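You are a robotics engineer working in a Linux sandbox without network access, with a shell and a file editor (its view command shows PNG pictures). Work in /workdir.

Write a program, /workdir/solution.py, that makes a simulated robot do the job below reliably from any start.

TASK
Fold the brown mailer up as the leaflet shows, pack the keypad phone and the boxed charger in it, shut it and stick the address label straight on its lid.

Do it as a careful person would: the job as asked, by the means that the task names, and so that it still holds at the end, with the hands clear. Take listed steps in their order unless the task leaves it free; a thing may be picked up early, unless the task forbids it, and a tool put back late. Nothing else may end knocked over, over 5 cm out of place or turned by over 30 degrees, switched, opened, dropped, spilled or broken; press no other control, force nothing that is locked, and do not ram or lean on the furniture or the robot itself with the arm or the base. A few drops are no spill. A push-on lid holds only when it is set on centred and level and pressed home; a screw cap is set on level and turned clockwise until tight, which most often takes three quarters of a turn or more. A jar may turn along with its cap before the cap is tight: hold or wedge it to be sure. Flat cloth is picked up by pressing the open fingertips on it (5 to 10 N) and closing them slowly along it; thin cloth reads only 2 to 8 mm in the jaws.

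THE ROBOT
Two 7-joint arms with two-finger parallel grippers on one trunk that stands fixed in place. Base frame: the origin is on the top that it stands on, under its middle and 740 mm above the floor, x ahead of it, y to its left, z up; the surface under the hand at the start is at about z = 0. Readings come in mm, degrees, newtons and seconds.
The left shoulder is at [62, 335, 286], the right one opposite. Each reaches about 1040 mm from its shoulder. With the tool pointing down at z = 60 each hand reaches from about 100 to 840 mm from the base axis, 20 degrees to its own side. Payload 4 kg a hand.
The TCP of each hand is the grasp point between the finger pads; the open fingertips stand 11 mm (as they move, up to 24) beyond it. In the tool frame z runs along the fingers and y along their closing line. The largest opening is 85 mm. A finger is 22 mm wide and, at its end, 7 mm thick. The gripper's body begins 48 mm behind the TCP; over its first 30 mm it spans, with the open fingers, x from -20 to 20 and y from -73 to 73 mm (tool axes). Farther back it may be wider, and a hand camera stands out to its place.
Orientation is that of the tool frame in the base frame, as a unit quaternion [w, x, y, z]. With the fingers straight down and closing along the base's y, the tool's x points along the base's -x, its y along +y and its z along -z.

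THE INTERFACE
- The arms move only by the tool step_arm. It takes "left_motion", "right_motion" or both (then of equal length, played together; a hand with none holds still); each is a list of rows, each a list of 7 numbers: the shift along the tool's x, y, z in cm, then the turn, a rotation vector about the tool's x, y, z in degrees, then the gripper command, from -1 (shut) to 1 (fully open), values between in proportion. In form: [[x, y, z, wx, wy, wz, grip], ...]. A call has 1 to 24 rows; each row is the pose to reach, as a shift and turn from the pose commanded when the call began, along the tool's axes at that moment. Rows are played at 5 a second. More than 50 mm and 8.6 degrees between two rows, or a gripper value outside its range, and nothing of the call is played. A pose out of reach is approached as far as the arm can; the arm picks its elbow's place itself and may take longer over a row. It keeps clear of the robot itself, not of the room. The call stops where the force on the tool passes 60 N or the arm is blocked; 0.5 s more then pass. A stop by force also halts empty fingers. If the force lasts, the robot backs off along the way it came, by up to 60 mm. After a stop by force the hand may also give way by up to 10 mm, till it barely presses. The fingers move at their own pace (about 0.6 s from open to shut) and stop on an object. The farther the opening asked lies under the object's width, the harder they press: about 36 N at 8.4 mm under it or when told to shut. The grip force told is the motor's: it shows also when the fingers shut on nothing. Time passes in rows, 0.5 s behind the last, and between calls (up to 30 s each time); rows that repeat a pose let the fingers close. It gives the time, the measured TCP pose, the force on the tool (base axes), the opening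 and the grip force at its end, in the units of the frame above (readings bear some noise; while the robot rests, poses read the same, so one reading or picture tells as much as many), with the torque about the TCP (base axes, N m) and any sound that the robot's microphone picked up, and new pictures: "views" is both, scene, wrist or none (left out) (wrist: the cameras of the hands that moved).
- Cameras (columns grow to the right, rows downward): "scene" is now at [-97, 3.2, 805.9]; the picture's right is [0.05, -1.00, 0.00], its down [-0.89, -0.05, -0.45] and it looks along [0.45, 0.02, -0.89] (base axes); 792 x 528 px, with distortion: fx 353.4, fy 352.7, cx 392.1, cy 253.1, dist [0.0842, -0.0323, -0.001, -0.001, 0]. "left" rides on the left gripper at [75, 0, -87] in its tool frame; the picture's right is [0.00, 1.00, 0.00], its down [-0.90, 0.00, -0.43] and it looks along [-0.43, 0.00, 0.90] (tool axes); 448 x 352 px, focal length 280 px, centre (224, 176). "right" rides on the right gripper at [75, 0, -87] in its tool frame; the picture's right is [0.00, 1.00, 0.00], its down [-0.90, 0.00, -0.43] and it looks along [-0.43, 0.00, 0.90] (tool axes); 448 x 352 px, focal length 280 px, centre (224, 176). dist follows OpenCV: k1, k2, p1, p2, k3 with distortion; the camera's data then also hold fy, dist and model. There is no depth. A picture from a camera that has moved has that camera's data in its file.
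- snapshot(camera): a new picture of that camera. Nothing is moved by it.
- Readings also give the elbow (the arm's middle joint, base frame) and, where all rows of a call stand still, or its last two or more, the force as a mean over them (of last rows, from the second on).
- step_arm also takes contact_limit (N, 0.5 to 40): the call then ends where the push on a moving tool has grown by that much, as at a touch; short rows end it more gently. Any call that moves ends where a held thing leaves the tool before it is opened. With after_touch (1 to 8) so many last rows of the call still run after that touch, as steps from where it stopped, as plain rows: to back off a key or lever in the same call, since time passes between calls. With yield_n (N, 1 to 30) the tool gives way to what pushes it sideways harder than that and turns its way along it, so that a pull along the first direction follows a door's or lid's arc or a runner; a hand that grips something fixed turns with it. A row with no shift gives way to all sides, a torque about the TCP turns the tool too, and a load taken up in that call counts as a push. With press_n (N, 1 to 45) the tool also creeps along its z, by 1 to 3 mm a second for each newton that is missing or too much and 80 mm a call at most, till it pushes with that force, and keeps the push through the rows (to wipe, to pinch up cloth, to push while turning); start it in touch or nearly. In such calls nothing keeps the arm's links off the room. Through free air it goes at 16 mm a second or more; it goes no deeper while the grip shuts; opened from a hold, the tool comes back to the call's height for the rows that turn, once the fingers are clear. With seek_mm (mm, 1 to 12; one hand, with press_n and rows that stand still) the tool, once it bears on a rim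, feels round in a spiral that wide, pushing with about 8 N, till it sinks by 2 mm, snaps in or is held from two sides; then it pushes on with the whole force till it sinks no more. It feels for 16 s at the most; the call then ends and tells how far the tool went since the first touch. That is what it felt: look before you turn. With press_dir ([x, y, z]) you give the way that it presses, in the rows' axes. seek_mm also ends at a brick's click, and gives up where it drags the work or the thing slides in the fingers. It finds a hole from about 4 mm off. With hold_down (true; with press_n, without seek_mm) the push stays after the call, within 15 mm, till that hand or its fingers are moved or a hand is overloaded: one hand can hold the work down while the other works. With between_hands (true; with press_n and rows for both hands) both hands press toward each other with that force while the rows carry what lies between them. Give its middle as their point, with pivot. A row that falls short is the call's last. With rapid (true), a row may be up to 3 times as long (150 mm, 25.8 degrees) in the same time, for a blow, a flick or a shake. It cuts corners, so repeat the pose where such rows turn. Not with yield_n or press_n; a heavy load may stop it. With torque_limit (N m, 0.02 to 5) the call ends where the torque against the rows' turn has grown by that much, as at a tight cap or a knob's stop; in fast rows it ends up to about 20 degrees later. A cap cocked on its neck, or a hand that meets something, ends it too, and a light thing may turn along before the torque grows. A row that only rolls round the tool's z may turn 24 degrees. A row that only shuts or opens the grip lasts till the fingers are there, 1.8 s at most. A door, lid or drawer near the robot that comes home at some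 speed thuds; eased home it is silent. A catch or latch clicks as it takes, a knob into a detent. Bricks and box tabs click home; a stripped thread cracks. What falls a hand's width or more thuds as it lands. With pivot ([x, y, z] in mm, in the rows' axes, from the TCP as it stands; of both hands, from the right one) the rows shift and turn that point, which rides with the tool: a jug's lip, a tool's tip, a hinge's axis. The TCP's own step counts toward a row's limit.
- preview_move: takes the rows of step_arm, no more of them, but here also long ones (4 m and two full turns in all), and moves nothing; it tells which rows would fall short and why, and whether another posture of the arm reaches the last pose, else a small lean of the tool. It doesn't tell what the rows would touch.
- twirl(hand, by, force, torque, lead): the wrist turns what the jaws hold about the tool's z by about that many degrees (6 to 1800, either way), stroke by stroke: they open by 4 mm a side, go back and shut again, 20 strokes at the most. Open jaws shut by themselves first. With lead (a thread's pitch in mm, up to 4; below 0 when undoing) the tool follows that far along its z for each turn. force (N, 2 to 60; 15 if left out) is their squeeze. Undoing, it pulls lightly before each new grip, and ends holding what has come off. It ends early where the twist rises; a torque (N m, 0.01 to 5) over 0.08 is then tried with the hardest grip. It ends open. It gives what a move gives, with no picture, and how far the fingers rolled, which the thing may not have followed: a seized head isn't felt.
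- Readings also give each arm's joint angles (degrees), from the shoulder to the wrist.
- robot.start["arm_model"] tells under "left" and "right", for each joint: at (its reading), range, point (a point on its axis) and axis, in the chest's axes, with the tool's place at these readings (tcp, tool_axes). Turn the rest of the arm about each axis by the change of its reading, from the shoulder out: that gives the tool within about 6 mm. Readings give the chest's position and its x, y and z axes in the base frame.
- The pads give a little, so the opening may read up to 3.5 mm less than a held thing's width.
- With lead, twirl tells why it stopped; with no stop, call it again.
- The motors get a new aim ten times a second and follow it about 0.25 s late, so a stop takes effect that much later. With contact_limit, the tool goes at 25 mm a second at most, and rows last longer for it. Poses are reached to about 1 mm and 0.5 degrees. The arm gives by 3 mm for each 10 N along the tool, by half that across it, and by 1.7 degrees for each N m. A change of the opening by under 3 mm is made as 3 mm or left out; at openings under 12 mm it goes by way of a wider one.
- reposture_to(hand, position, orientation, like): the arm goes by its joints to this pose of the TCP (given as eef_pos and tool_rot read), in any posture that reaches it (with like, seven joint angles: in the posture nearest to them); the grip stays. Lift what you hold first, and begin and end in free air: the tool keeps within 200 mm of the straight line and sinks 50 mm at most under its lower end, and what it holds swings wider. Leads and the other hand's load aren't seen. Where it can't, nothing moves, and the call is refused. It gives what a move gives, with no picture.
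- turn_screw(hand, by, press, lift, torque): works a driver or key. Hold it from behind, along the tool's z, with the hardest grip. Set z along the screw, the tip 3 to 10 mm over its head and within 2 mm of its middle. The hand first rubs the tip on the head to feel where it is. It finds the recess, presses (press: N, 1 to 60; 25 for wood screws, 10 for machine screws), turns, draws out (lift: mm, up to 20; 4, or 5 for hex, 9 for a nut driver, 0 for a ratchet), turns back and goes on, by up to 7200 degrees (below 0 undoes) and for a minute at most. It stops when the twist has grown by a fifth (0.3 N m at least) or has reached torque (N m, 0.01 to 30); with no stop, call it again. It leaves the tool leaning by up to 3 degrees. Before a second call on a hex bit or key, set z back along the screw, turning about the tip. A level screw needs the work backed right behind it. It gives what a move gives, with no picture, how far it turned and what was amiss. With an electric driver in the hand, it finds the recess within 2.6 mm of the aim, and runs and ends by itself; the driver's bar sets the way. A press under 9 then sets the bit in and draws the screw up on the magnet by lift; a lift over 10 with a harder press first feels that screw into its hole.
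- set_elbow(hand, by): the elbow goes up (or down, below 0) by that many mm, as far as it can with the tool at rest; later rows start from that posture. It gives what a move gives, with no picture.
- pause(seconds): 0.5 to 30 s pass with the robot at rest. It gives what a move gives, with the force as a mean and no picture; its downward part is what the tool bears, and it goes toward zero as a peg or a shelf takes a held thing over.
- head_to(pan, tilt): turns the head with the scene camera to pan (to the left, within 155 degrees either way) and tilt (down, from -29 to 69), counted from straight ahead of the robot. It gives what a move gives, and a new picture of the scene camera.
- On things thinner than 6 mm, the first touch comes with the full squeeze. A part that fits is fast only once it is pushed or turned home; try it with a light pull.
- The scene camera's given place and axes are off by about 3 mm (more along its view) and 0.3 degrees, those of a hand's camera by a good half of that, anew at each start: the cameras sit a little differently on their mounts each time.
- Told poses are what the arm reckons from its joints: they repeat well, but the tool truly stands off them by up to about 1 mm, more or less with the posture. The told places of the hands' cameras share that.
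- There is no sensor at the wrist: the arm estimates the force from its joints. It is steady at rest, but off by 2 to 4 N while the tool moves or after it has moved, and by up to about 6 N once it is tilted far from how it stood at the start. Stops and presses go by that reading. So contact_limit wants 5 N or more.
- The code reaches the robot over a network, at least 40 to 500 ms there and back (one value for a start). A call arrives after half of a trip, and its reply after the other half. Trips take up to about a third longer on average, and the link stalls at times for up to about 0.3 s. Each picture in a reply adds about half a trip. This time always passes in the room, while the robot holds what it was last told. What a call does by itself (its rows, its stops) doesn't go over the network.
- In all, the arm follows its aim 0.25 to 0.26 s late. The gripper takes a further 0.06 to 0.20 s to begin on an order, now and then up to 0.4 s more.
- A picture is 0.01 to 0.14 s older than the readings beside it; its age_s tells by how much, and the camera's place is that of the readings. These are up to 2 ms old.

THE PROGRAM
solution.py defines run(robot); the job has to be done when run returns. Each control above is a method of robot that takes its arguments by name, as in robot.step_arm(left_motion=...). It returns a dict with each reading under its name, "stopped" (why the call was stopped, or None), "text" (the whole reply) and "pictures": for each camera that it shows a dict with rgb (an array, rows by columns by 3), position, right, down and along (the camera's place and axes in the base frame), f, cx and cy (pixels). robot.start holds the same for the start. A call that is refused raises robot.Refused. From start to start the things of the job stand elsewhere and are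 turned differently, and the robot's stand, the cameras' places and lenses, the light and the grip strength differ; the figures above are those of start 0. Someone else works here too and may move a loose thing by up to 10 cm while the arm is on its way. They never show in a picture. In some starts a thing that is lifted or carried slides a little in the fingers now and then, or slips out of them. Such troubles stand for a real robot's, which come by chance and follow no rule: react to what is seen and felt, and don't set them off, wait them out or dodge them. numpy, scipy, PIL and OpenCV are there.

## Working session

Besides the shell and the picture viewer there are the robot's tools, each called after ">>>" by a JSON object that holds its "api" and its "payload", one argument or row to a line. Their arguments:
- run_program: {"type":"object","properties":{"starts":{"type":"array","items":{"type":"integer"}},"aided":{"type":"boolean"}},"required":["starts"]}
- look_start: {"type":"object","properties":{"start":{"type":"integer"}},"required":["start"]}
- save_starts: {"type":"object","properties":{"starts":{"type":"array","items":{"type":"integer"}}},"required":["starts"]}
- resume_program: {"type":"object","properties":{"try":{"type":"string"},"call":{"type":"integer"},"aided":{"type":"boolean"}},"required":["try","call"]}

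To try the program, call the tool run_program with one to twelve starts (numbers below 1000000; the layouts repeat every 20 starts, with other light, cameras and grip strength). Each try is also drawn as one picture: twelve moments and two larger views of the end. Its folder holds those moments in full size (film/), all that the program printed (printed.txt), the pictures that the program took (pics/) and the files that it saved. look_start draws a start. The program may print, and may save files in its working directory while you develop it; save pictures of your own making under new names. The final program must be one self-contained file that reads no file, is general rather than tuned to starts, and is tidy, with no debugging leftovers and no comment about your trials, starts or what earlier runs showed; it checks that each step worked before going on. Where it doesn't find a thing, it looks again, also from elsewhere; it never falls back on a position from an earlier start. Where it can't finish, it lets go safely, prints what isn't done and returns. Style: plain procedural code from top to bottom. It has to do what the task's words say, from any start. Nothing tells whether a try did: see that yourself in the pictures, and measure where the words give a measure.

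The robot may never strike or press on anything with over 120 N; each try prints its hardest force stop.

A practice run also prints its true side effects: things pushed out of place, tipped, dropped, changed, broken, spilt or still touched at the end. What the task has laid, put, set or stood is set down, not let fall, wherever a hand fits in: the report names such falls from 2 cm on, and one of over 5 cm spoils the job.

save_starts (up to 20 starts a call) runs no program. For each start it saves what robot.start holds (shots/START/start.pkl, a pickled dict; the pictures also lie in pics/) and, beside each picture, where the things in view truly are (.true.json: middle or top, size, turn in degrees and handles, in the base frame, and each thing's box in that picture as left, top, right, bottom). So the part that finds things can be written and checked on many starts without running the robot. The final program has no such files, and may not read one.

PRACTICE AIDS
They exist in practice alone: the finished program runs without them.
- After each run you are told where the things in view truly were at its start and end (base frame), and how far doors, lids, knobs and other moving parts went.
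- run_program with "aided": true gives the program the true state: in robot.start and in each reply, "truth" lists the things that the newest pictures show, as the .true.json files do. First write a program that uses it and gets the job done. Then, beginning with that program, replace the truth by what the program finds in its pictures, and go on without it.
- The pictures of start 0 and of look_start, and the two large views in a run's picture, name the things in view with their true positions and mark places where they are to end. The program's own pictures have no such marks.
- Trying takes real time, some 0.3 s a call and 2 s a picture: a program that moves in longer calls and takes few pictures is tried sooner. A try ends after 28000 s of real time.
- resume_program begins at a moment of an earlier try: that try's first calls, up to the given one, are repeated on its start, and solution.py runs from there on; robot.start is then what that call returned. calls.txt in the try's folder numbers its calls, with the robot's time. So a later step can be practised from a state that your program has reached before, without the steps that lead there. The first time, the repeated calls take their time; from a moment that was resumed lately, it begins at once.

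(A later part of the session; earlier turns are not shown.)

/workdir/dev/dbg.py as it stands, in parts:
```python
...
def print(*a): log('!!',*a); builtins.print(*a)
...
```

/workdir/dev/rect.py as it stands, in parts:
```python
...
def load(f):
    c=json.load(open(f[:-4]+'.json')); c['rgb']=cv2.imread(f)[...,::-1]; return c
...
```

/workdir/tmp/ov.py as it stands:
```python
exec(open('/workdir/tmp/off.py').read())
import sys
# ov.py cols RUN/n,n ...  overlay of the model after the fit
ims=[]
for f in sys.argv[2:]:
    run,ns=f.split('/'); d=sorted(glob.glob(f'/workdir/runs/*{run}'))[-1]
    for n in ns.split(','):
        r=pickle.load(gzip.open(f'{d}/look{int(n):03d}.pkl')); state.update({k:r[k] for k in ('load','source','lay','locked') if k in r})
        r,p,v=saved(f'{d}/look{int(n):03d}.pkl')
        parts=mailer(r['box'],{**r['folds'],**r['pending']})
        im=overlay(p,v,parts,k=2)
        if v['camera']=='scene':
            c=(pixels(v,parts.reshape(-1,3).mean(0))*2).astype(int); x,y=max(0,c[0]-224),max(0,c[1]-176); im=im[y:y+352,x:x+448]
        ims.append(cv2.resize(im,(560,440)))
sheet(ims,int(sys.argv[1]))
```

View /workdir/tmp/a.png

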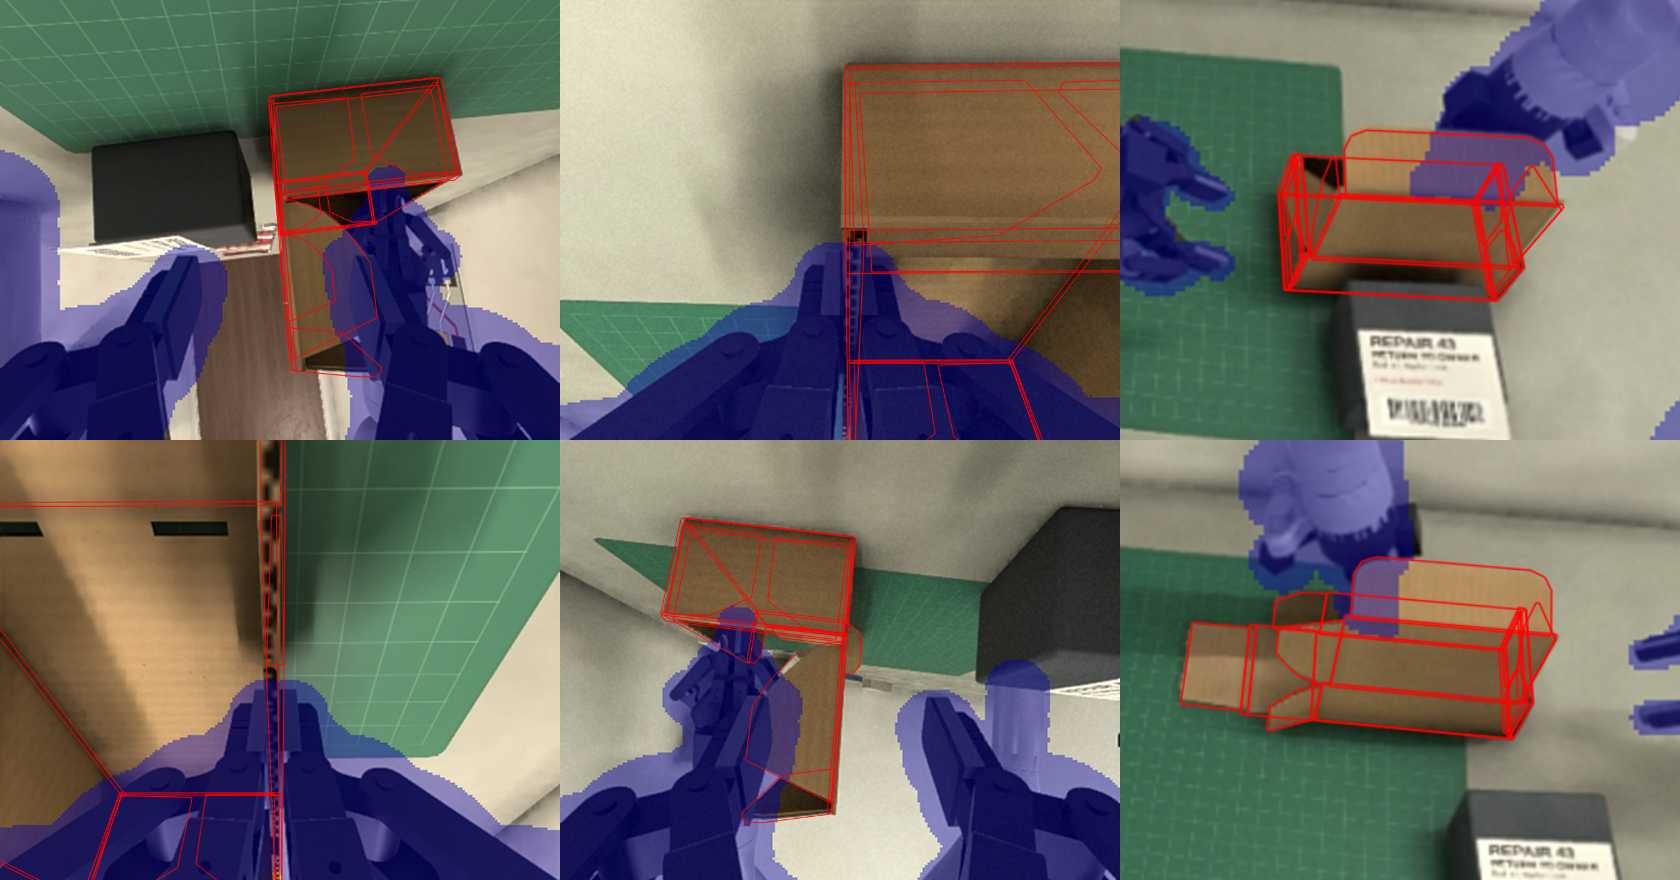

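```bash
cd /workdir; for d in runs/06[234]_start*; do echo -n "${d#runs/} "; grep -E "^m[0-9]+ fold_wing " $d/log.txt | awk '{$1="";$2="";$3="";print}' | grep -v '~' | grep -vE '^ *$' | grep -vE '17[3-7] +[56]' | sed -E 's/ e[0-9]+//; s/  +/ /g' | tr '\n' '|'; echo; done
```

```text
062_start200  R[-56 65 112] F[-3 -0 -1] w44.0| R[-55 62 113] F[-2 1 1] w13.2| L[ 57 66 113] F[ 3 -0 -4] w44.8| L[ 55 63 114] F[-1 -1 -3] w12.7|
062_start201  R[-56 66 113] F[-2 -1 -2] w44.5| R[-55 63 113] F[ 1 1 -1] w13.5| L[ 56 66 113] F[ 0 -1 -1] w44.5| L[ 55 62 113] F[-0 0 -1] w13.5|
062_start202  R[-56 65 113] F[-2 -4 2] w44.8| R[-56 62 113] F[-1 -3 1] w13.2| L[ 56 65 113] F[ 2 -1 1] w44.3| L[ 55 63 113] F[ 1 -3 2] w13.5|
062_start203  R[-56 65 113] F[ 1 -4 -1] w44.4| R[-55 62 113] F[ 2 -3 -0] w13.6| L[ 56 65 113] F[ 2 1 -1] w44.8| L[ 55 62 113] F[ 1 2 -1] w13.6|
062_start204  R[-56 65 113] F[-1 -4 -2] w44.4| R[-55 62 112] F[-1 -3 -2] w13.2| L[ 57 65 113] F[ 1 -4 -1] w44.0| L[ 55 62 113] F[-1 -3 -1] w13.2|
062_start206 
062_start207  R[-56 66 113] F[2 2 0] w44.5| R[-55 63 114] F[0 0 0] w12.8| L[ 56 65 113] F[ 1 1 -2] w44.8| L[ 55 63 113] F[-0 1 -2] w12.8|
062_start209  R[-57 65 113] F[-3 -3 -2] w44.0| R[-55 63 113] F[-1 -2 -1] w13.7| L[ 56 66 113] F[ 1 -1 1] w44.5| L[ 55 62 113] F[ 1 -1 0] w12.9|
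062_start210  R[-56 65 113] F[-3 -2 -0] w44.4| R[-55 63 114] F[-1 -2 -0] w13.2| L[ 56 66 113] F[ 0 -0 -5] w44.4| L[ 54 63 114] F[-3 -1 -6] w13.6|
062_start212  R[-56 65 113] F[-3 0 -1] w44.3| R[-55 62 113] F[ 0 -0 -2] w13.3| L[ 68 65 113] F[ 1 -0 -2] w64.4| L[ 57 66 113] F[ 2 0 -2] w44.3| L[ 55 63 113] F[-1 1 -1] w13.3| L^[ 55 63 113] F[-1 0 -2] w13.3|
062_start216  R[-56 66 113] F[-2 1 0] w44.3| R[-56 63 113] F[-2 -0 2] w13.7| L[ 56 65 114] F[ 3 -0 -1] w44.3| L[ 55 63 114] F[1 0 0] w13.3|
062_start217 
063_start223  R[-56 65 113] F[ 0 -2 -1] w44.8| R[-55 63 113] F[ 0 -0 0] w13.2|
063_start224  R[-56 66 113] F[ 2 -1 -4] w44.0| R[-54 62 114] F[ 2 -2 -3] w13.2| L[ 56 65 113] F[ 3 -2 -0] w44.3| L[ 55 63 113] F[ 3 -1 0] w13.2|
063_start225  R[-56 65 113] F[-2 -0 -4] w44.7| R[-55 63 113] F[-1 -1 -4] w12.8| L[ 56 65 113] F[2 1 0] w44.1| L[ 55 63 113] F[1 1 0] w13.2|
063_start226  R[-56 66 113] F[-1 2 -3] w44.0| R[-55 63 113] F[ 0 3 -3] w13.2| L[ 56 66 113] F[ 3 1 -3] w44.3| L[ 55 62 113] F[ 2 1 -3] w13.2|
063_start228  R[-57 66 113] F[-1 -1 -1] w44.3| R[-55 63 114] F[ 1 -0 0] w13.7| L[ 56 65 113] F[4 1 0] w44.3| L[ 55 63 113] F[ 3 -0 -1] w13.0|
063_start231  R[-56 66 113] F[-0 0 1] w44.9| R[-55 63 113] F[2 1 1] w13.5| L[ 69 66 113] F[ 5 -2 -2] w64.4| L[ 57 66 113] F[ 4 -4 -1] w44.6| L[ 55 62 113] F[ 4 -3 -1] w13.5| L^[ 55 63 113] F[ 4 -3 -1] w13.5|
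063_start233  R[-56 65 113] F[ 0 -2 -0] w44.4| R[-55 62 113] F[ 2 -1 1] w11.9| L[ 56 65 113] F[ 1 -1 -1] w44.1| L[ 55 62 113] F[-0 -1 -1] w13.6|
063_start234  R[-56 66 113] F[-3 -1 -1] w44.7| R[-54 62 113] F[-1 -2 2] w12.9| L[ 56 66 113] F[ 1 -5 1] w44.4| L[ 55 63 113] F[-1 -5 0] w13.5|
063_start235  R[-56 65 113] F[-1 -1 2] w44.6| R[-55 62 113] F[ 1 -1 3] w13.5| L[ 56 66 113] F[ 4 -5 -1] w44.9| L[ 54 62 114] F[ 2 -2 -0] w13.2|
063_start236  R[-56 66 113] F[-3 -5 0] w44.8| R[-55 62 113] F[-1 -2 -1] w12.8| L[ 56 66 114] F[ 2 -2 2] w44.0| L[ 55 62 113] F[ 1 -2 1] w13.6|
063_start237  R[-56 66 112] F[-1 -1 -0] w44.3| R[-55 63 113] F[ 1 -2 -2] w13.7| L[ 56 65 113] F[ 4 -1 0] w44.6| L[ 55 62 113] F[ 2 -1 0] w13.3|
063_start238  R[-57 65 113] F[-2 1 -2] w44.5| R[-55 63 113] F[-1 1 -0] w14.3| L[ 56 65 113] F[ 0 -1 -0] w44.5| L[ 55 62 113] F[-0 -1 1] w13.3|
064_start240  R[-56 66 113] F[-1 -2 1] w44.0| R[-55 62 114] F[ 0 -2 2] w13.7| L[ 56 66 113] F[ 1 -1 -2] w44.8| L[ 55 62 113] F[-1 -2 -1] w12.9|
064_start241  R[-56 66 113] F[-3 -1 -1] w44.4| R[-55 62 113] F[-2 -1 -1] w13.5| L[ 56 66 113] F[-2 1 0] w44.7| L[ 55 62 113] F[-3 2 1] w12.9|
064_start242 
064_start243  R[-56 66 113] F[-3 0 0] w44.8| R[-55 63 113] F[-1 -1 0] w13.2| L[ 56 65 113] F[3 2 5] w44.0| L[ 55 62 113] F[2 2 5] w13.2|
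064_start247  R[-56 65 113] F[ 1 1 -3] w44.4| R[-55 62 113] F[ 3 2 -2] w13.5| L[ 56 65 113] F[ 3 -1 1] w44.1| L[ 55 62 113] F[ 0 -1 1] w13.5|
064_start249  R[-56 65 113] F[-3 -0 -2] w44.4| R[-55 62 113] F[-0 -1 -1] w12.8| L[ 56 66 113] F[-0 0 -0] w44.0| L[ 55 63 113] F[-2 0 -1] w12.8|
064_start250  R[-56 66 113] F[ 1 0 -2] w44.5| R[-55 62 113] F[ 2 -0 2] w13.7| L[ 56 65 114] F[ 2 -3 0] w44.5| L[ 55 63 114] F[ 0 -3 -1] w13.7|
064_start252  R[-57 65 113] F[-1 -1 2] w44.8| R[-55 62 113] F[ 0 -1 2] w13.2| L[ 69 66 113] F[ 3 -0 1] w64.5| L[ 56 66 113] F[2 0 1] w44.3| L[ 55 62 113] F[-1 0 0] w13.5| L^[ 55 62 112] F[-1 -0 -0] w13.5|
064_start254  R[-56 65 113] F[-3 -2 -0] w44.4| R[-55 63 113] F[-2 -1 -2] w13.6| L[ 69 65 113] F[ 3 -1 -0] w64.4| L[ 57 65 113] F[ 3 0 -1] w44.4| L[ 55 62 114] F[ 1 -1 -1] w12.8| L^[ 55 62 114] F[ 0 -1 -2] w12.8|
064_start255  R[-57 65 113] F[-3 -4 3] w45.6| R[-54 62 113] F[-2 -3 3] w13.1| L[ 61 63 111] F[ 8 -1 -2] w48.8| L[ 60 61 111] F[ 7 0 -3] w32.9|
064_start259  R[-56 65 113] F[-3 -0 -1] w44.0| R[-55 63 113] F[ 0 2 -2] w13.1| L[ 56 65 113] F[ 4 -1 -1] w44.8| L[ 55 62 113] F[ 2 -1 -2] w13.6|
064_start266  R[-56 66 113] F[-2 -1 -1] w44.4| R[-55 62 113] F[-2 -1 -1] w12.8| L[ 55 65 113] F[ 4 -1 -1] w44.0| L[ 55 62 113] F[ 0 -1 1] w13.2|
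```

```bash
cd /workdir; sed -n '/STEP 11/,$p' runs/064_start247/log.txt | cut -c1-200
```

```text
== STEP 11 laying the label after call 498
m499 >peel_label t837 R~[-155 231 231] F[ 1 2 -0] w0.0 e3
F500 look_at_label label [ 159. -157. 203.] 0.44 83:0 err[0.9 1.1 0.5]
m501 >peel_label t838 R[-141 229 200] F[ 0 3 -1] w0.0 e6
m502 >peel_label t839 R[-128 226 170] F[1 3 1] w0.0 e4
m503 >peel_label t840 R[-114 223 140] F[2 1 1] w0.0 e5
m504 >peel_label t841 R[-100 220 111] F[1 0 1] w0.0 e9
m505 >peel_label t842 R[-98 219 114] F[ 1 -0 2] w56.4 e9
m506 peel_label t845 R[-122 208 87] F[ 2 1 -1] w12.9 e7
m507 peel_label t846 R[-122 209 87] F[-1 1 -1] w0.3 e6
m508 peel_label t847 R[-122 209 89] F[-2 1 1] w0.3 e5
m509 peel_label t848 R[-122 209 92] F[-1 2 -2] w0.3 e5
m510 peel_label t849 R[-123 210 94] F[-1 3 -2] w0.3 e5
m511 peel_label t849 R[-122 209 97] F[-0 1 -1] w0.3 e4
m512 peel_label t850 R[-123 211 101] F[ 1 -0 0] w0.3 e3
m513 peel_label t852 R[-121 208 182] F[ 0 2 -1] w0.3 e6
m514 lay_label t853 L[151 -4 164] F[1 1 1] w0.0 e15
m515 >lay_label t855 L[214 2 186] F[-0 -0 0] w0.0 e10
m516 >lay_label t856 L[277 9 208] F[ 1 0 -0] w0.0 e18
m517 >lay_label t856 L[342 16 231] F[1 1 1] w0.0 e10
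m518 >lay_label t860 R~[ 43 -20 166] F[ 1 3 -2] w0.3 e9
m519 >lay_label t861 R[ 43 -20 164] F[ 1 2 -2] w0.3 e8
L522 lay_label [392. -1. 90.] 44:0/99:4/76:2 A0.94 FW89 TF92 BW93 RBE90 LBE89 LFE90 LOW92 LWT83/89 LIW98/90 LLW99 RFE90 ROW89 RWT82/90 RIW98/89 RLW95 L84
m523 let_down t862 R[ 43 -20 145] F[3 3 2] w0.3 e8
m524 let_down t866 R[43 20 75] F[1 1 1] w0.3 e9
m525 let_down t869 R[43 1 77] F[1 1 2] w24.0 e31
m526 let_down t870 R[43 -1 73] F[ 1 -1 7] w24.0 e32
m527 let_down t872 R[43 20 77] F[1 0 7] w71.1 e35
m528 let_down t874 R[ 43 23 124] F[ 0 2 -0] w69.9 e33
== STEP 12 pressing the label after call 528
m529 >seen t879 R~[ 8 0 158] F[ 3 2 -0] w69.9 e5
m530 >seen t880 R[ 8 0 150] F[ 2 2 -0] w0.0 e6
L532 seen [399. 0. 90.] 272:33/95:2 A0.88 FW90 TF92/88 BW92 RBE90 LBE89 LFE89 LOW91 LWT82/89 LIW98/90 LLW99/95 RFE90 ROW89 RWT82/90 RIW98/89 RLW95 L83/91
F532 seen stuck label [390. 9. 89.] 0.44 92:0 err[0.6 0.7 0.2]
m533 press_label t884 R[-29 -21 100] F[ 2 2 -0] w0.0 e4
m534 press_label t886 R[ 8 -21 100] F[ 0 2 -1] w0.0 e4
m535 press_label t889 R[ 45 -21 100] F[ 2 2 -2] w0.0 e4
m536 press_label t892 R[-28 10 100] F[ 1 2 -1] w0.0 e5
m537 press_label t895 R[ 8 10 100] F[ 0 -0 -1] w0.0 e5
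m538 press_label t898 R[ 45 9 100] F[ 2 0 -1] w0.0 e4
m539 press_label t901 R[-28 40 100] F[ 1 -0 -1] w0.0 e5
m540 press_label t903 R[ 9 41 100] F[ 2 -0 -1] w0.0 e5
m541 press_label t906 R[ 45 40 100] F[ 2 3 -1] w0.0 e5
m542 >seen t907 R[ 45 40 103] F[ 2 3 -1] w0.0 e5
m543 >seen t907 R[ 8 1 150] F[ 2 2 -2] w0.0 e5
L545 seen [399. 0. 90.] 258:29/109:0 A0.86 FW90 TF92 BW92 RBE90 LBE89 LFE89 LOW92 LWT82/89 LIW98/90 LLW99/95 RFE90 ROW88 RWT81/90 RIW98/89 RLW95 L84/91
F545 seen stuck label [390. 9. 89.] 0.44 89:0 err[0.4 1.1 0.2]
== STEP 13 clearing the hands after call 545
m546 >rest t910 L[225 29 231] F[1 1 1] w0.0 e8
m547 >rest t912 R[-225 75 231] F[ 1 3 -2] w0.0 e4
!! Not done: the label is on the lid, but not straight within its edges.
```

```bash
cd /workdir; grep -E "^L" runs/064_start247/log.txt | tail -7 | cut -c1-230; grep -hE "^L[0-9]+ (shut|lay_label|seen)" runs/06[34]_start*/log.txt | sed -E 's/ (FW|TF).* (BW[0-9/]+) .* (L-?[0-9/]+) *$/ \2 \3/; s/\[ +/[/g; s/\.( |\])/\1/g; s/  +/ /g' | grep -v " L-" | cut -c1-120 | head -90; python - <<'E'
import pickle,gzip
for n in (496,497,498,520,521,522,531,532):
  try:
    d=pickle.load(gzip.open(f'/workdir/runs/064_start247/look{n:03d}.pkl'))
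    print(n,[(e['name'],e.get('centre')) for e in d.get('truth',[]) if e['name'] in('brown mailer','address label','brown mailer lid')])
  except Exception as e: print(n,e)
E
```

```text
L434 pack_phone [394. 0. 90.] err[-1.6 0.1 -0.4] 77:0/89:0 A0.91 FW91 TF86 BW90 RBE90 LBE89 LFE90 LOW90 LWT83/89 LIW98/90 LLW95 RFE90 ROW89 RWT82/90 RIW98/89 RLW95 L-24
L459 pack_charger [389. -1. 89.] err[-2.7 0.5 -0.6] 51:0/95:0 A0.92 FW92 TF86 BW91 RBE90 LBE89 LFE90 LOW91 LWT83/89 LIW98/90 LLW95 RFE90 ROW89 RWT82/90 RIW98/89 RLW95 L-24
L474 shut [389. -1. 89.] err[-3.2 -0.2 -0.6] 175:0/121:7/50:0 A0.95 FW90 TF90/83 BW89 RBE90 LBE89 LFE90 LOW92 LWT83/89 LIW98/90 LLW99/95 RFE90 ROW89 RWT82/90 RIW98/89 RLW95 L-21
L498 shut [391. -3. 90.] err[-3. -0.6 -0.1] V1.00 231:3/132:4/113:0 A0.93 FW88 TF92 BW93 RBE90 LBE89 LFE90 LOW92 LWT83/89 LIW98/90 LLW99/95 RFE90 ROW88 RWT82/90 RIW98/89 RLW95 L83
L522 lay_label [392. -1. 90.] 44:0/99:4/76:2 A0.94 FW89 TF92 BW93 RBE90 LBE89 LFE90 LOW92 LWT83/89 LIW98/90 LLW99 RFE90 ROW89 RWT82/90 RIW98/89 RLW95 L84
L532 seen [399. 0. 90.] 272:33/95:2 A0.88 FW90 TF92/88 BW92 RBE90 LBE89 LFE89 LOW91 LWT82/89 LIW98/90 LLW99/95 RFE90 ROW89 RWT82/90 RIW98/89 RLW95 L83/91
L545 seen [399. 0. 90.] 258:29/109:0 A0.86 FW90 TF92 BW92 RBE90 LBE89 LFE89 LOW92 LWT82/89 LIW98/90 LLW99/95 RFE90 ROW88 RWT81/90 RIW98/89 RLW95 L84/91
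L488 shut [425 0 91] err[1.2 1 -0.1] V1.00 231:1/135:1/106:0 A0.93 BW92 L88
L509 lay_label [425 0 91] 124:2/93:0/70:0 A0.93 BW92 L86/90
L518 seen [426 1 91] 286:6/101:2 A0.91 BW92 L86/91
L531 seen [426 2 91] 289:7/103:0 A0.92 BW92 L87/91
L475 shut [467 -146 93] err[1 -0.1 0.4] V0.99 243:1/128:0/122:0 A0.93 BW91 L86/90
L499 lay_label [467 -147 93] err[0.9 -0.5 0.3] 129:0/76:0/80:0 A0.93 BW91 L87/90
L509 seen [468 -145 94] 286:5/108:2 A0.88 BW92 L87/91
L522 seen [468 -145 94] 293:2/105:2 A0.89 BW92 L87/90
L532 shut [360 28 89] err[-3.5 0.3 -0.5] V1.00 216:2/116:4/119:0 A0.92 BW94/91 L87/91
L563 lay_label [361 30 90] 67:1/103:5/74:2 A0.94 BW92 L87/91
L572 seen [363 30 89] 290:4/102:1 A0.89 BW92 L87/91
L585 seen [364 31 89] 291:4/101:0 A0.88 BW92 L87/90
L474 shut [410 1 92] err[-0.6 -2.2 -0.3] V1.00 236:0/128:3/108:0 A0.94 BW92 L87
L495 lay_label [410 1 92] 122:0/98:0/66:0 A0.93 BW91 L86/90
L504 seen [412 2 92] 291:6/98:1 A0.89 BW92 L86/91
L517 seen [412 3 92] 285:6/94:1 A0.90 BW92 L87/91
L524 shut [348 1 80] err[-2 -2.4 -0.2] V0.98 230:1/126:5/108:0 A0.93 BW93 L88
L546 lay_label [351 3 80] 46:0/111:7/78:0 A0.94 BW91 L88
L555 seen [354 4 79] err[-0.3 0.3 0.2] 303:2/114:0 A0.90 BW92 L88/91
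L568 seen [354 5 79] err[-0.3 0.7 0.2] 294:5/118:2 A0.91 BW92 L87/91
L497 shut [392 -3 90] err[-1.6 0.3 -0.4] V1.00 226:4/126:7/109:0 A0.93 BW93 L88
L517 lay_label [392 -3 90] 181:0/79:13/86:0 A0.92 BW93 L86/90
L527 seen [393 -4 89] 295:6/105:1 A0.90 BW92 L88/91
L540 seen [393 -4 89] 292:5/109:0 A0.89 BW92 L87/91
L534 shut [393 3 91] err[-2.4 -1.9 0.4] V0.99 193:40/134:7/78:16 A0.90 BW93 L82/90
L550 shut [393 4 92] err[-2 -1 0.6] 195:29/216:0/43:0 A0.92 BW87/91 L87
L559 shut [395 6 93] err[-1.9 -2.6 -0.2] V0.03 203:28/134:9/97:1 A0.91 BW93 L82/91
L575 shut [395 7 93] err[-1.6 -1.6 0 ] 175:26/202:11/45:0 A0.92 BW87/91 L87/91
L584 shut [396 11 94] err[-1.9 -2 0.1] V0.29 190:41/132:10/100:0 A0.90 BW93 L82/91
L502 shut [409 29 90] err[-1.3 0.6 -0.1] V1.00 233:0/125:4/102:1 A0.94 BW93 L87
L535 lay_label [410 29 91] 107:1/76:3/65:1 A0.93 BW92 L88
L545 seen [411 29 90] 292:5/96:0 A0.91 BW92 L87/91
L558 seen [412 29 90] 282:6/97:0 A0.92 BW93 L87/90
L527 shut [408 -1 90] err[-3.1 0.3 0.4] V1.00 239:0/0:0/108:1 A0.93 BW93 L85/90
L556 lay_label [409 -2 90] 77:0/0:0/62:2 A0.92 BW91 L84/90
L566 seen [411 -1 90] 296:5/98:0 A0.91 BW92 L85/91
L579 seen [411 -1 90] 290:7/98:0 A0.93 BW93 L86/90
L572 shut [392 4 91] err[-2.8 2.4 -0.4] V1.00 230:4/126:4/113:0 A0.94 BW93 L87/90
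L595 lay_label [392 4 91] err[-2.7 2.2 -0.1] 101:1/87:8/76:1 A0.93 BW93 L87/90
L604 seen [396 6 91] err[-0.1 2.2 0.2] 296:4/101:1 A0.89 BW92 L88/91
L617 seen [396 7 91] 288:5/108:0 A0.90 BW92 L87/91
L531 shut [394 -0 90] err[0.3 -0 -0.1] V1.00 243:1/155:12/98:0 A0.93 BW94 L87/90
L559 lay_label [394 0 90] 30:1/135:15/64:0 A0.93 BW93 L88
L568 seen [395 2 90] 281:11/109:0 A0.93 BW94/91 L87/91
L581 seen [395 2 90] 278:9/107:1 A0.95 BW95/91 L87/91
L492 shut [365 47 91] err[-1.5 -2.3 -0.6] V0.98 228:1/127:10/123:2 A0.92 BW92 L86
L530 lay_label [367 47 92] err[-0.1 -1.9 -0.1] 114:1/63:0/68:1 A0.95 BW90 L86
L541 seen [366 49 92] err[0.2 -0.1 -0.1] 281:6/115:0 A0.91 BW92 L87/91
L554 seen [366 50 92] err[-0.5 -0.2 -0.2] 283:6/118:0 A0.94 BW93 L87/91
L490 shut [346 16 81] err[-2.5 -1.3 -0.4] V0.98 167:28/172:5/124:2 A0.88 BW94 L83
L513 lay_label [347 17 81] err[-1.5 -0.2 -0.3] 28:0/100:3/88:1 A0.94 BW93 L85
L522 seen [347 19 81] 290:6/109:0 A0.88 BW92 L87/91
L535 seen [348 19 81] 288:7/114:0 A0.90 BW92 L87/91
L554 shut [381 -77 90] err[-1.8 -0.8 -0.5] V1.00 229:1/121:7/107:0 A0.93 BW93 L87/90
L577 lay_label [381 -75 90] 0:0/75:2/84:1 A0.95 BW94 L87/90
L586 seen [386 -75 90] 297:7/100:0 A0.90 BW93 L88/91
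L599 seen [386 -75 90] 288:6/109:1 A0.89 BW93 L88/91
L498 shut [391 -3 90] err[-3 -0.6 -0.1] V1.00 231:3/132:4/113:0 A0.93 BW93 L83
L522 lay_label [392 -1 90] 44:0/99:4/76:2 A0.94 BW93 L84
L532 seen [399 0 90] 272:33/95:2 A0.88 BW92 L83/91
L545 seen [399 0 90] 258:29/109:0 A0.86 BW92 L84/91
L545 shut [394 -3 90] err[-1 -2.3 0.1] V1.00 242:0/141:2/101:0 A0.94 BW92 L84
L569 lay_label [395 -1 90] err[0.5 -0.3 0 ] 51:0/102:0/64:0 A0.96 BW90 L86
L578 seen [394 -1 90] 293:6/95:1 A0.90 BW92 L85/92
L591 seen [394 -0 90] 292:6/98:0 A0.92 BW92 L85/91
L474 shut [407 -2 91] err[-2.6 0.2 -0.5] V1.00 233:0/122:6/124:0 A0.93 BW94 L87/90
L500 lay_label [408 -2 91] 128:0/74:4/82:0 A0.92 BW94 L87/90
L510 seen [412 -1 91] 288:7/113:1 A0.90 BW93 L88/91
L523 seen [412 -1 91] 294:7/108:1 A0.91 BW93 L87/90
L538 shut [352 -4 80] err[-0.2 0.8 -0.6] V0.99 233:1/131:3/115:0 A0.94 BW92 L88/91
L562 lay_label [353 -2 80] 49:0/100:0/68:0 A0.96 BW91 L86/91
L571 seen [355 -4 80] err[-0.2 1.5 -0.5] 291:4/107:0 A0.89 BW92 L86/91
L584 seen [355 -4 80] err[-0.5 0.8 -0.5] 295:3/107:0 A0.89 BW92 L86/91
L496 shut [348 3 82] err[-1.8 0.7 0.4] V1.00 224:1/122:4/111:1 A0.94 BW94 L87
L518 lay_label [350 3 83] 47:0/107:6/77:0 A0.95 BW92 L88
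L527 seen [353 4 82] 288:5/106:1 A0.88 BW93 L87/91
L540 seen [353 4 82] 287:7/110:2 A0.89 BW93 L87/91
L508 shut [474 20 90] err[-2 0.1 -0.5] 146:49/70:72/61:11 A0.71 BW90 L90/12
L518 shut [478 18 89] err[-3.9 11.7 0.2] V0.00 128:106/108:12/53:39 A0.73 BW94/91 L88/58
L539 lay_label [478 6 90] err[-4 0.2 0.5] 113:0/45:17/34:33 A0.79 BW94 L88/66
L549 seen [480 7 91] err[-1.6 0.7 -0.2] 225:73/50:55 A0.70 BW91 L87/66
L559 seen [481 7 91] 224:72/59:46 A0.70 BW91 L87/66
L566 seen [480 7 91] 216:72/57:46 A0.69 BW91 L86/66
L491 shut [407 -3 90] err[-0.9 -1.4 -0.1] V1.00 236:2/145:1/108:0 A0.94 BW91 L83
L518 lay_label [408 -2 89] 77:1/27:0/70:0 A0.93 BW91 L81
L528 seen [409 -2 89] 289:7/109:0 A0.91 BW92 L83/91
L541 seen [409 -2 89] 290:2/112:0 A0.92 BW92 L85/91
L491 shut [395 -2 90] err[-1.7 -2.1 -0.6] V1.00 238:0/124:4/115:0 A0.93 BW93 L87/90
L515 lay_label [397 -1 91] 33:0/142:7/71:1 A0.94 BW92 L85/90
L524 seen [396 1 90] 284:7/111:0 A0.90 BW93 L86/91
496 [('address label', [158.0, -158.0, 75.0]), ('brown mailer lid', [393.0, -2.0, 69.0])]
497 [('address label', [158.0, -158.0, 75.0]), ('brown mailer lid', [393.0, -2.0, 69.0])]
498 [('address label', [158.0, -158.0, 75.0]), ('brown mailer lid', [393.0, -2.0, 69.0])]
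520 [('address label', [416.0, 5.0, 137.0]), ('brown mailer lid', [393.0, -2.0, 69.0])]
521 [('address label', [416.0, 5.0, 137.0]), ('brown mailer lid', [393.0, -2.0, 69.0])]
522 [('address label', [416.0, 5.0, 137.0]), ('brown mailer lid', [393.0, -2.0, 69.0])]
531 [('address label', [389.0, 8.0, 65.0]), ('brown mailer lid', [399.0, 1.0, 62.0])]
532 [('address label', [389.0, 8.0, 65.0]), ('brown mailer lid', [399.0, 1.0, 62.0])]
```

```bash
cd /workdir; python tmp/ov.py 3 064_start247/496,497,498,520,521,522
```

```text
(no output)
```

View /workdir/tmp/a.png

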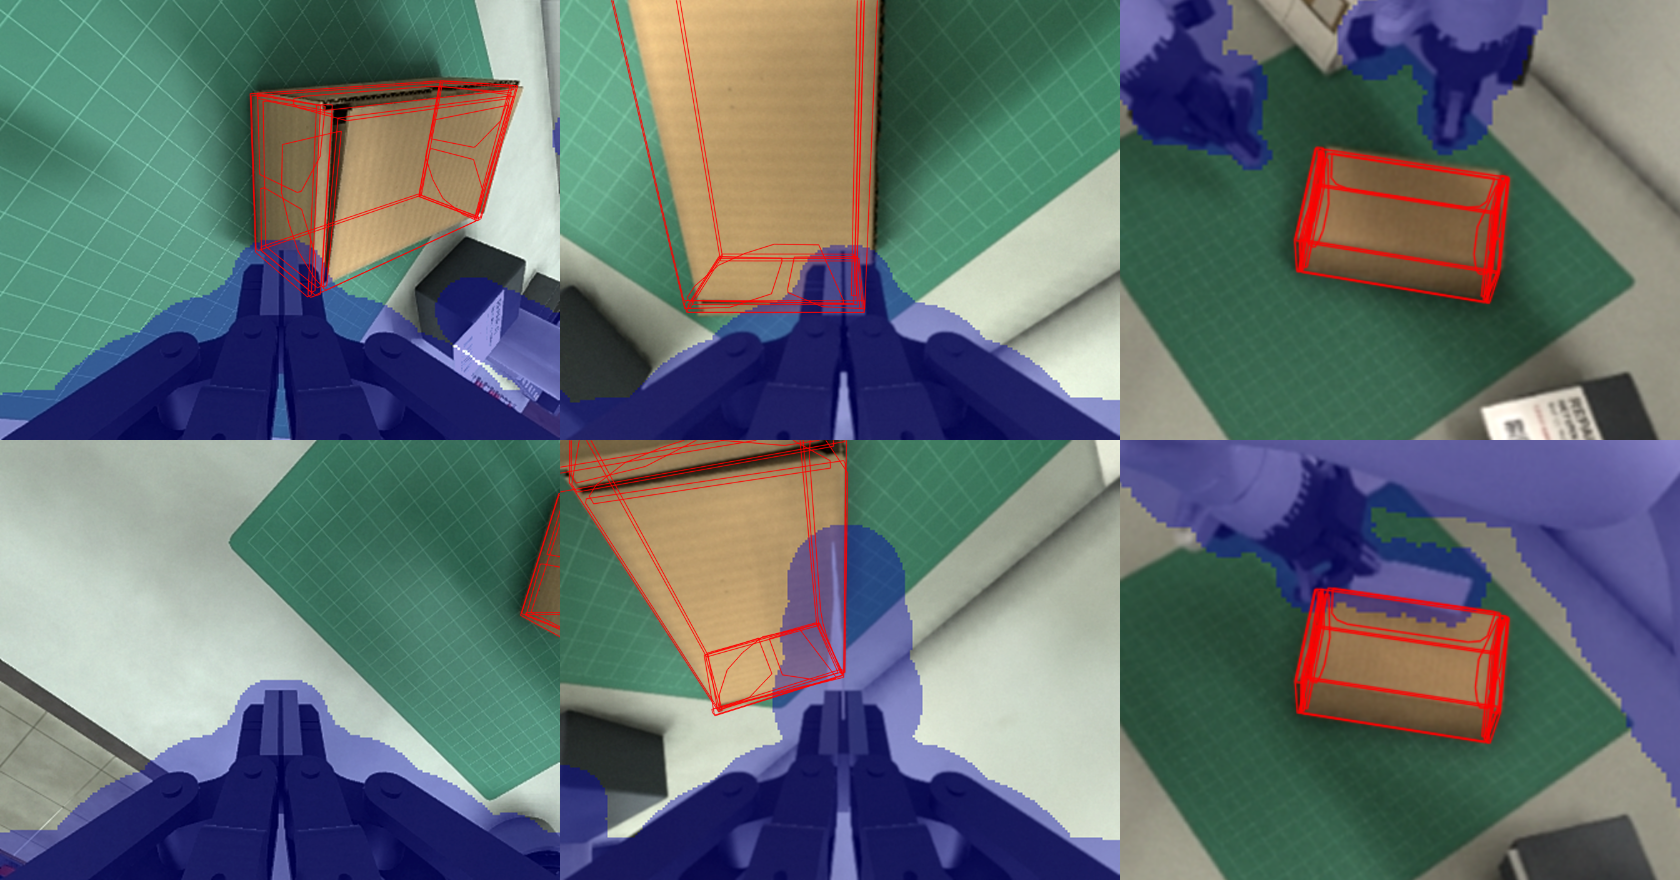

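```bash
cd /workdir; cat > tmp/lidtruth.py <<'E'
import pickle,gzip,glob,sys
for d in sorted(glob.glob('/workdir/runs/'+sys.argv[1])):
    out=[]
    for f in sorted(glob.glob(d+'/look*.pkl'))[-22:]:
        r=pickle.load(gzip.open(f))
        if r['who'] in('shut','lay_label','seen') and 'scene' in r['pictures']:
            T={e['name']:e for e in r.get('truth') or []}
            l=T.get('brown mailer lid')
            if l and l.get('now',0)>0: out.append(f"{r['who'][:4]} L{l['now']:.1f} z{l['centre'][2]:.0f} " + ' '.join(f"{k}{T['brown mailer '+n]['now']:.0f}" for k,n in (('TF','tuck flap'),('BW','back wall'),('FW','front wall')) if 'brown mailer '+n in T))
    print(d[-12:],' | '.join(out[:3]))
E
python tmp/lidtruth.py '06[234]_start*'; sed -n '/STEP 10/,/STEP 11/p' runs/064_start247/log.txt | cut -c1-150;  sed -n '/STEP 10/,/STEP 11/p' runs/064_start241/log.txt | cut -c1-150 | tail -12
```

```text
062_start200 shut L89.3 z64 TF90 BW91 FW89 | lay_ L89.3 z64 TF90 BW91 FW89 | seen L91.3 z62 TF88 BW91 FW89
062_start201 shut L90.4 z63 TF89 BW91 FW89 | lay_ L90.4 z63 TF89 BW91 FW89 | seen L90.5 z63 TF89 BW91 FW89
062_start202 shut L90.5 z63 TF89 BW91 FW89 | lay_ L90.5 z63 TF89 BW91 FW89 | seen L91.4 z62 TF88 BW91 FW89
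062_start203 shut L83.1 z70 TF96 BW91 FW89 | shut L83.1 z70 TF96 BW91 FW89 | shut L90.7 z63 TF89 BW91 FW89
062_start204 
062_start206 
062_start207 shut L90.7 z63 TF89 BW91 FW89 | lay_ L90.7 z63 TF89 BW91 FW89 | seen L91.1 z63 TF88 BW91 FW89
062_start209 shut L89.5 z64 TF90 BW91 FW89 | lay_ L89.5 z64 TF90 BW91 FW89 | seen L91.2 z62 TF88 BW91 FW89
062_start210 shut L83.0 z70 TF96 BW91 FW89 | lay_ L83.0 z70 TF96 BW91 FW89 | seen L90.6 z63 TF89 BW91 FW89
062_start212 shut L84.2 z69 TF95 BW91 FW89 | lay_ L84.2 z69 TF95 BW91 FW89 | seen L91.0 z63 TF89 BW91 FW89
062_start216 
062_start217 
063_start223 
063_start224 shut L90.2 z63 TF89 BW91 FW89 | lay_ L90.2 z63 TF89 BW91 FW89 | seen L91.1 z63 TF88 BW91 FW89
063_start225 shut L90.2 z63 TF90 BW91 FW89 | lay_ L90.2 z63 TF90 BW91 FW89 | seen L91.1 z63 TF88 BW91 FW89
063_start226 shut L90.9 z63 TF89 BW91 FW89 | lay_ L90.9 z63 TF89 BW91 FW89 | seen L91.3 z62 TF88 BW91 FW89
063_start228 shut L90.4 z63 TF89 BW91 FW89 | lay_ L90.4 z63 TF89 BW91 FW89 | seen L90.6 z63 TF89 BW91 FW89
063_start231 shut L90.6 z63 TF89 BW91 FW89 | lay_ L90.6 z63 TF89 BW91 FW89 | seen L91.3 z62 TF88 BW91 FW89
063_start233 shut L90.5 z63 TF89 BW91 FW89 | lay_ L90.5 z63 TF89 BW91 FW89 | seen L91.3 z62 TF88 BW91 FW89
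063_start234 shut L89.9 z64 TF90 BW91 FW89 | shut L89.9 z64 TF90 BW91 FW89 | shut L90.8 z63 TF89 BW91 FW89
063_start235 shut L90.2 z63 TF90 BW91 FW89 | lay_ L90.2 z63 TF90 BW91 FW89 | seen L91.1 z63 TF88 BW91 FW89
063_start236 shut L90.5 z63 TF89 BW91 FW89 | lay_ L90.5 z63 TF89 BW91 FW89 | seen L91.2 z62 TF88 BW91 FW89
063_start237 shut L90.4 z63 TF89 BW91 FW89 | lay_ L90.4 z63 TF89 BW91 FW89 | seen L91.4 z62 TF88 BW91 FW89
063_start238 shut L90.5 z63 TF89 BW91 FW89 | lay_ L90.5 z63 TF89 BW91 FW89 | seen L91.3 z62 TF88 BW91 FW89
064_start240 shut L85.3 z68 TF94 BW91 FW89 | lay_ L85.3 z68 TF94 BW91 FW89 | seen L91.3 z62 TF88 BW91 FW89
064_start241 shut L85.1 z68 TF94 BW91 FW89 | lay_ L85.1 z68 TF94 BW91 FW89 | seen L91.1 z63 TF88 BW91 FW89
064_start242 
064_start243 shut L90.4 z63 TF89 BW91 FW89 | lay_ L90.4 z63 TF89 BW91 FW89 | seen L91.2 z62 TF88 BW91 FW89
064_start247 shut L84.3 z69 TF95 BW91 FW89 | lay_ L84.3 z69 TF95 BW91 FW89 | seen L91.3 z62 TF88 BW91 FW89
064_start249 shut L84.0 z69 TF95 BW91 FW89 | lay_ L84.0 z69 TF95 BW91 FW89 | seen L91.5 z62 TF88 BW91 FW89
064_start250 shut L90.4 z63 TF89 BW91 FW89 | lay_ L90.4 z63 TF89 BW91 FW89 | seen L91.1 z63 TF88 BW91 FW89
064_start252 shut L90.7 z63 TF89 BW91 FW89 | lay_ L90.7 z63 TF89 BW91 FW89 | seen L91.1 z63 TF88 BW91 FW89
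064_start254 shut L90.2 z63 TF89 BW91 FW89 | lay_ L90.2 z63 TF89 BW91 FW89 | seen L91.3 z62 TF88 BW91 FW89
064_start255 shut L12.2 z116 TF103 BW90 FW90 | shut L58.0 z91 TF107 BW91 FW90 | lay_ L66.4 z85 TF105 BW91 FW90
064_start259 shut L83.0 z70 TF96 BW91 FW89 | lay_ L83.0 z70 TF96 BW91 | seen L91.0 z63 TF89 BW91 FW89
064_start266 shut L90.3 z63 TF89 BW91 FW89 | lay_ L90.3 z63 TF89 BW91 FW89 | seen L91.2 z62 TF88 BW91 FW89
== STEP 10 shutting the lid after call 464
m465 >shut t768 L[ -1 -22 224] F[-1 -1 0] w82.5 e8
m466 >shut t771 L[ 38 -17 224] F[ 0 2 -0] w82.5 e13
m467 >shut t772 L[ 77 -11 224] F[0 2 1] w82.5 e33
m468 >shut t773 L[116 -6 225] F[1 2 1] w82.5 e51
m469 >shut t776 L~[119 -5 224] F[-1 2 1] w82.5 e7
m470 >shut t779 R~[-25 82 212] F[ 1 2 -2] w0.0 e9
m471 >shut t780 L[112 -5 86] F[0 1 0] w0.0 e34 R[-25 87 223] F[ 1 2 -2] w85.2 e9
L474 shut [389. -1. 89.] err[-3.2 -0.2 -0.6] 175:0/121:7/50:0 A0.95 FW90 TF90/83 BW89 RBE90 LBE89 LFE90 LOW92 LWT83/89 LIW98/90 LLW99/95 RFE90 ROW89 R
m475 shut t783 L[99 -5 64] F[ 9 6 26] w0.0 e47
m476 tuck_lid t787 R[-25 -9 123] F[2 3 0] w66.3 e44
m477 tuck_lid t789 R[-26 -12 115] F[2 1 2] w63.6 e8
m478 tuck_lid t790 R[-25 -9 113] F[ 2 -0 2] w54.9 e19
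m479 tuck_lid t791 R[-25 -8 113] F[-2 -2 7] w48.0 e27
m480 tuck_lid t792 R[-25 -7 109] F[2 4 2] w54.9 e32
!! m480 tuck_lid ['stopped in row 1 (right hand): the held thing left the tool; the commanded pose is now the measured one']
m481 tuck_lid t794 L[99 -6 63] F[ 8 5 26] w0.0 e47 R[-25 -14 98] F[1 2 7] w54.3 e47
m482 tuck_lid t796 R[-25 -20 85] F[-0 -1 8] w53.7 e57
m483 tuck_lid t797 R[-25 -22 74] F[-1 1 12] w53.1 e62
m484 tuck_lid t798 R^[-25 -22 74] F[-3 2 12] w53.1 e31
!! m484 tuck_lid ['right hand out of reach, approached as far as the arm can: row 1']
m485 tuck_lid t799 R[-25 -25 69] F[-0 5 3] w60.3 e25
m486 tuck_lid t800 R[-25 -34 75] F[2 1 1] w64.5 e12
m487 tuck_lid t802 R[-24 -37 75] F[1 1 0] w55.5 e6
m488 tuck_lid t802 R[-25 -44 67] F[0 4 2] w39.9 e5
m489 tuck_lid t804 R[-25 -45 66] F[-2 7 15] w41.1 e4
m490 tuck_lid t805 R[-25 -42 124] F[3 2 0] w0.0 e9
m491 shut t806 R[-25 -42 99] F[1 4 0] w0.0 e9
m492 shut t809 R[-25 -43 61] F[-4 9 26] w0.0 e11
m493 shut t826
m494 shut t828 R[-25 -42 129] F[ 1 2 -0] w0.0 e12
m495 shut t829 L[150 -6 106] F[-0 1 -0] w0.0 e22
L498 shut [391. -3. 90.] err[-3. -0.6 -0.1] V1.00 231:3/132:4/113:0 A0.93 FW88 TF92 BW93 RBE90 LBE89 LFE90 LOW92 LWT83/89 LIW98/90 LLW99/95 RFE90 ROW8
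== STEP 11 laying the label after call 498
m478 tuck_lid t846 R[-25 -34 76] F[-0 0 1] w64.5 e38
m479 tuck_lid t846 R[-25 -37 76] F[-2 0 3] w55.5 e15
m480 tuck_lid t847 R[-25 -44 67] F[-1 2 3] w40.5 e16
m481 tuck_lid t849 R[-25 -43 66] F[-3 6 17] w41.7 e17
m482 tuck_lid t850 R[-25 -43 125] F[-1 -1 -2] w0.0 e37
m483 shut t851 R[-25 -42 99] F[-1 -0 -0] w0.0 e38
m484 shut t854 R[-25 -42 62] F[-6 4 27] w0.0 e39
m485 shut t871
m486 shut t873 R[-25 -42 130] F[-0 0 -1] w0.0 e38
m487 shut t874 L[151 -5 106] F[-1 3 0] w0.0 e10
L490 shut [346. 16. 81.] err[-2.5 -1.3 -0.4] V0.98 167:28/172:5/124:2 A0.88 FW88 TF87/94 BW94 RBE90 LBE90 LFE89 LOW92 LWT83/90 LIW98/89 LLW95 RFE90 RO
== STEP 11 laying the label after call 490
```

```bash
cd /workdir; grep -n -B9 -A6 -E "^!! (m[0-9]+ .*(force|blocked)|Trying)" runs/064_start243/log.txt | cut -c1-210 | head -60; grep -n -B4 -A4 -E "^!! Trying" runs/064_start252/log.txt | cut -c1-190; grep -hE "^!! Trying" runs/06[34]_start*/log.txt | cut -c1-120 | sort | uniq -c
```

```text
247-m283 fold_ear t537 L[200 -12 99] F[1 2 0] w0.0 e52
248-m284 fold_ear t538 L~[200 -12 100] F[ 2 2 -0] w0.0 e3
249-L287 fold_ear [ 445. -244. 102.] err[ 1. -1.5 0.5] V0.49 59:8/74:5/93:2 A0.97 FW91 TF87/83 BW88 RBE-18 LBE90 LFE90 LOW89 LWT82/90 LIW98 LLW96 RFE90/95
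250-m288 fold_ear t541 L[188 -3 72] F[0 3 3] w0.0 e52
251-m289 fold_ear t544 L~[188 -4 72] F[0 2 2] w0.0 e8
252-m290 fold_ear t545 L[178 4 47] F[2 3 2] w0.0 e180
253-m291 fold_ear t550 L^[178 4 46] F[2 4 3] w0.0 e73
254-!! m291 fold_ear ['left hand out of reach, approached as far as the arm can: row 1']
255-m292 fold_ear t551 L[174 9 35] F[1 3 6] w0.0 e82
256:!! Trying again: it found no way there; nothing moved
257-m294 withdraw t552 L^[174 9 36] F[1 2 6] w0.0 e57
258-!! m294 withdraw ['left hand out of reach, approached as far as the arm can: row 1']
259-m295 withdraw t553 L[174 9 35] F[1 3 6] w0.0 e57
260-m296 withdraw t555 L[230 -25 85] F[0 4 3] w0.0 e46
261-m297 withdraw t557 R[-30 -54 27] F[-2 -0 0] w16.7 e10
262-m298 withdraw t559 R[-56 -77 89] F[ 1 -1 -1] w16.7 e1
--
296-m336 fold_ear t641 L~[201 -12 100] F[-0 3 1] w0.0 e5
297-L339 fold_ear [ 447. -247. 102.] err[ 0.1 -1.9 0.1] V1.00 74:8/79:0/90:1 A0.98 FW90 TF82 BW88 RBE90/95 LBE90 LFE90 LOW86/90 LWT82/90 LIW98 LLW96 RFE90/95
298-m340 raise_side t644 L[229 -9 72] F[2 2 0] w0.0 e42
299-m341 raise_side t646 L~[229 -8 72] F[1 2 2] w0.0 e7
300-m342 raise_side t648 L[258 -4 47] F[1 3 2] w0.0 e165
301-m343 raise_side t652 L^[258 -4 46] F[-1 3 4] w0.0 e74
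302-!! m343 raise_side ['left hand out of reach, approached as far as the arm can: row 1']
303-m344 raise_side t653 L[258 -4 7] F[1 2 2] w0.0 e50
304-m345 raise_side t657 L~[303 -55 4] F[1 3 7] w0.0 e60
305:!! m345 raise_side ['stopped (left hand): the force on the tool passed its limit at 60 N (the readings are from after the stop); the commanded pose is now the measured one']
306:!! Trying again: stopped (left hand): the force on the tool passed its limit at 60 N (the readings are from after the stop); the commanded pose is now the measured one
307-m346 withdraw t658 R[-30 -53 25] F[-1 0 3] w16.7 e15
308-m347 withdraw t660 R[-56 -78 96] F[-1 -1 -2] w16.7 e5
309-m348 withdraw t661 L[303 -55 4] F[-0 3 6] w0.0 e58
310-m349 withdraw t663 L[334 -68 70] F[1 4 3] w0.0 e94
311-m350 >rest t668 L^[334 -68 70] F[1 4 4] w0.0 e93
312-!! m350 >rest ['left hand out of reach, approached as far as the arm can: row 1']
43-m52 park t124 R[-61 241 119] F[-1 -0 1] w0.0 e18
44-m53 >put t125 L[-166 -140 120] F[ 0 -1 -2] w38.9 e17
45-m54 >put t127 L~[-166 -140 119] F[-1 -1 -1] w40.0 e18
46-!! m54 >put ['stopped (left hand): the held thing left the tool; the commanded pose is now the measured one']
47:!! Trying again: stopped (left hand): the held thing left the tool; the commanded pose is now the measured one
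48-m55 >rest t137 L~[-148 -170 233] F[-1 -1 0] w40.0 e2
49-m56 >rest t138 R[-78 259 175] F[-1 -0 0] w0.0 e1
50-m57 >rest t139 R[-94 277 231] F[-1 -2 2] w0.0 e5
51-m58 >rest t140 L[-148 -170 231] F[-1 -1 0] w0.0 e3
      2 !! Trying again: a pose was out of reach
      3 !! Trying again: it found no way there; nothing moved
      1 !! Trying again: stopped (left hand): the force on the tool passed its limit at 60 N (the readings are from after the st
      1 !! Trying again: stopped (left hand): the held thing left the tool; the commanded pose is now the measured one
      1 !! Trying again: stopped in row 1 (left hand): the held thing left the tool; the commanded pose is now the measured one
      1 !! Trying again: stopped in row 1 (right hand): the force on the tool passed its limit at 60 N (the readings are from af
      1 !! Trying again: stopped in row 6 (right hand): the force on the tool passed its limit at 60 N (the readings are from af
      2 !! Trying again: the fingers did not close on the charger
      1 !! Trying again: the fold did not set: [('front ear', -1)]
      2 !! Trying again: the fold did not set: [('outer', -1), ('top', -1), ('inner', -1)]
      2 !! Trying again: the label does not show on the lid
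      1 !! Trying again: the label was not where it had been
      2 !! Trying again: the lid stands ajar
```

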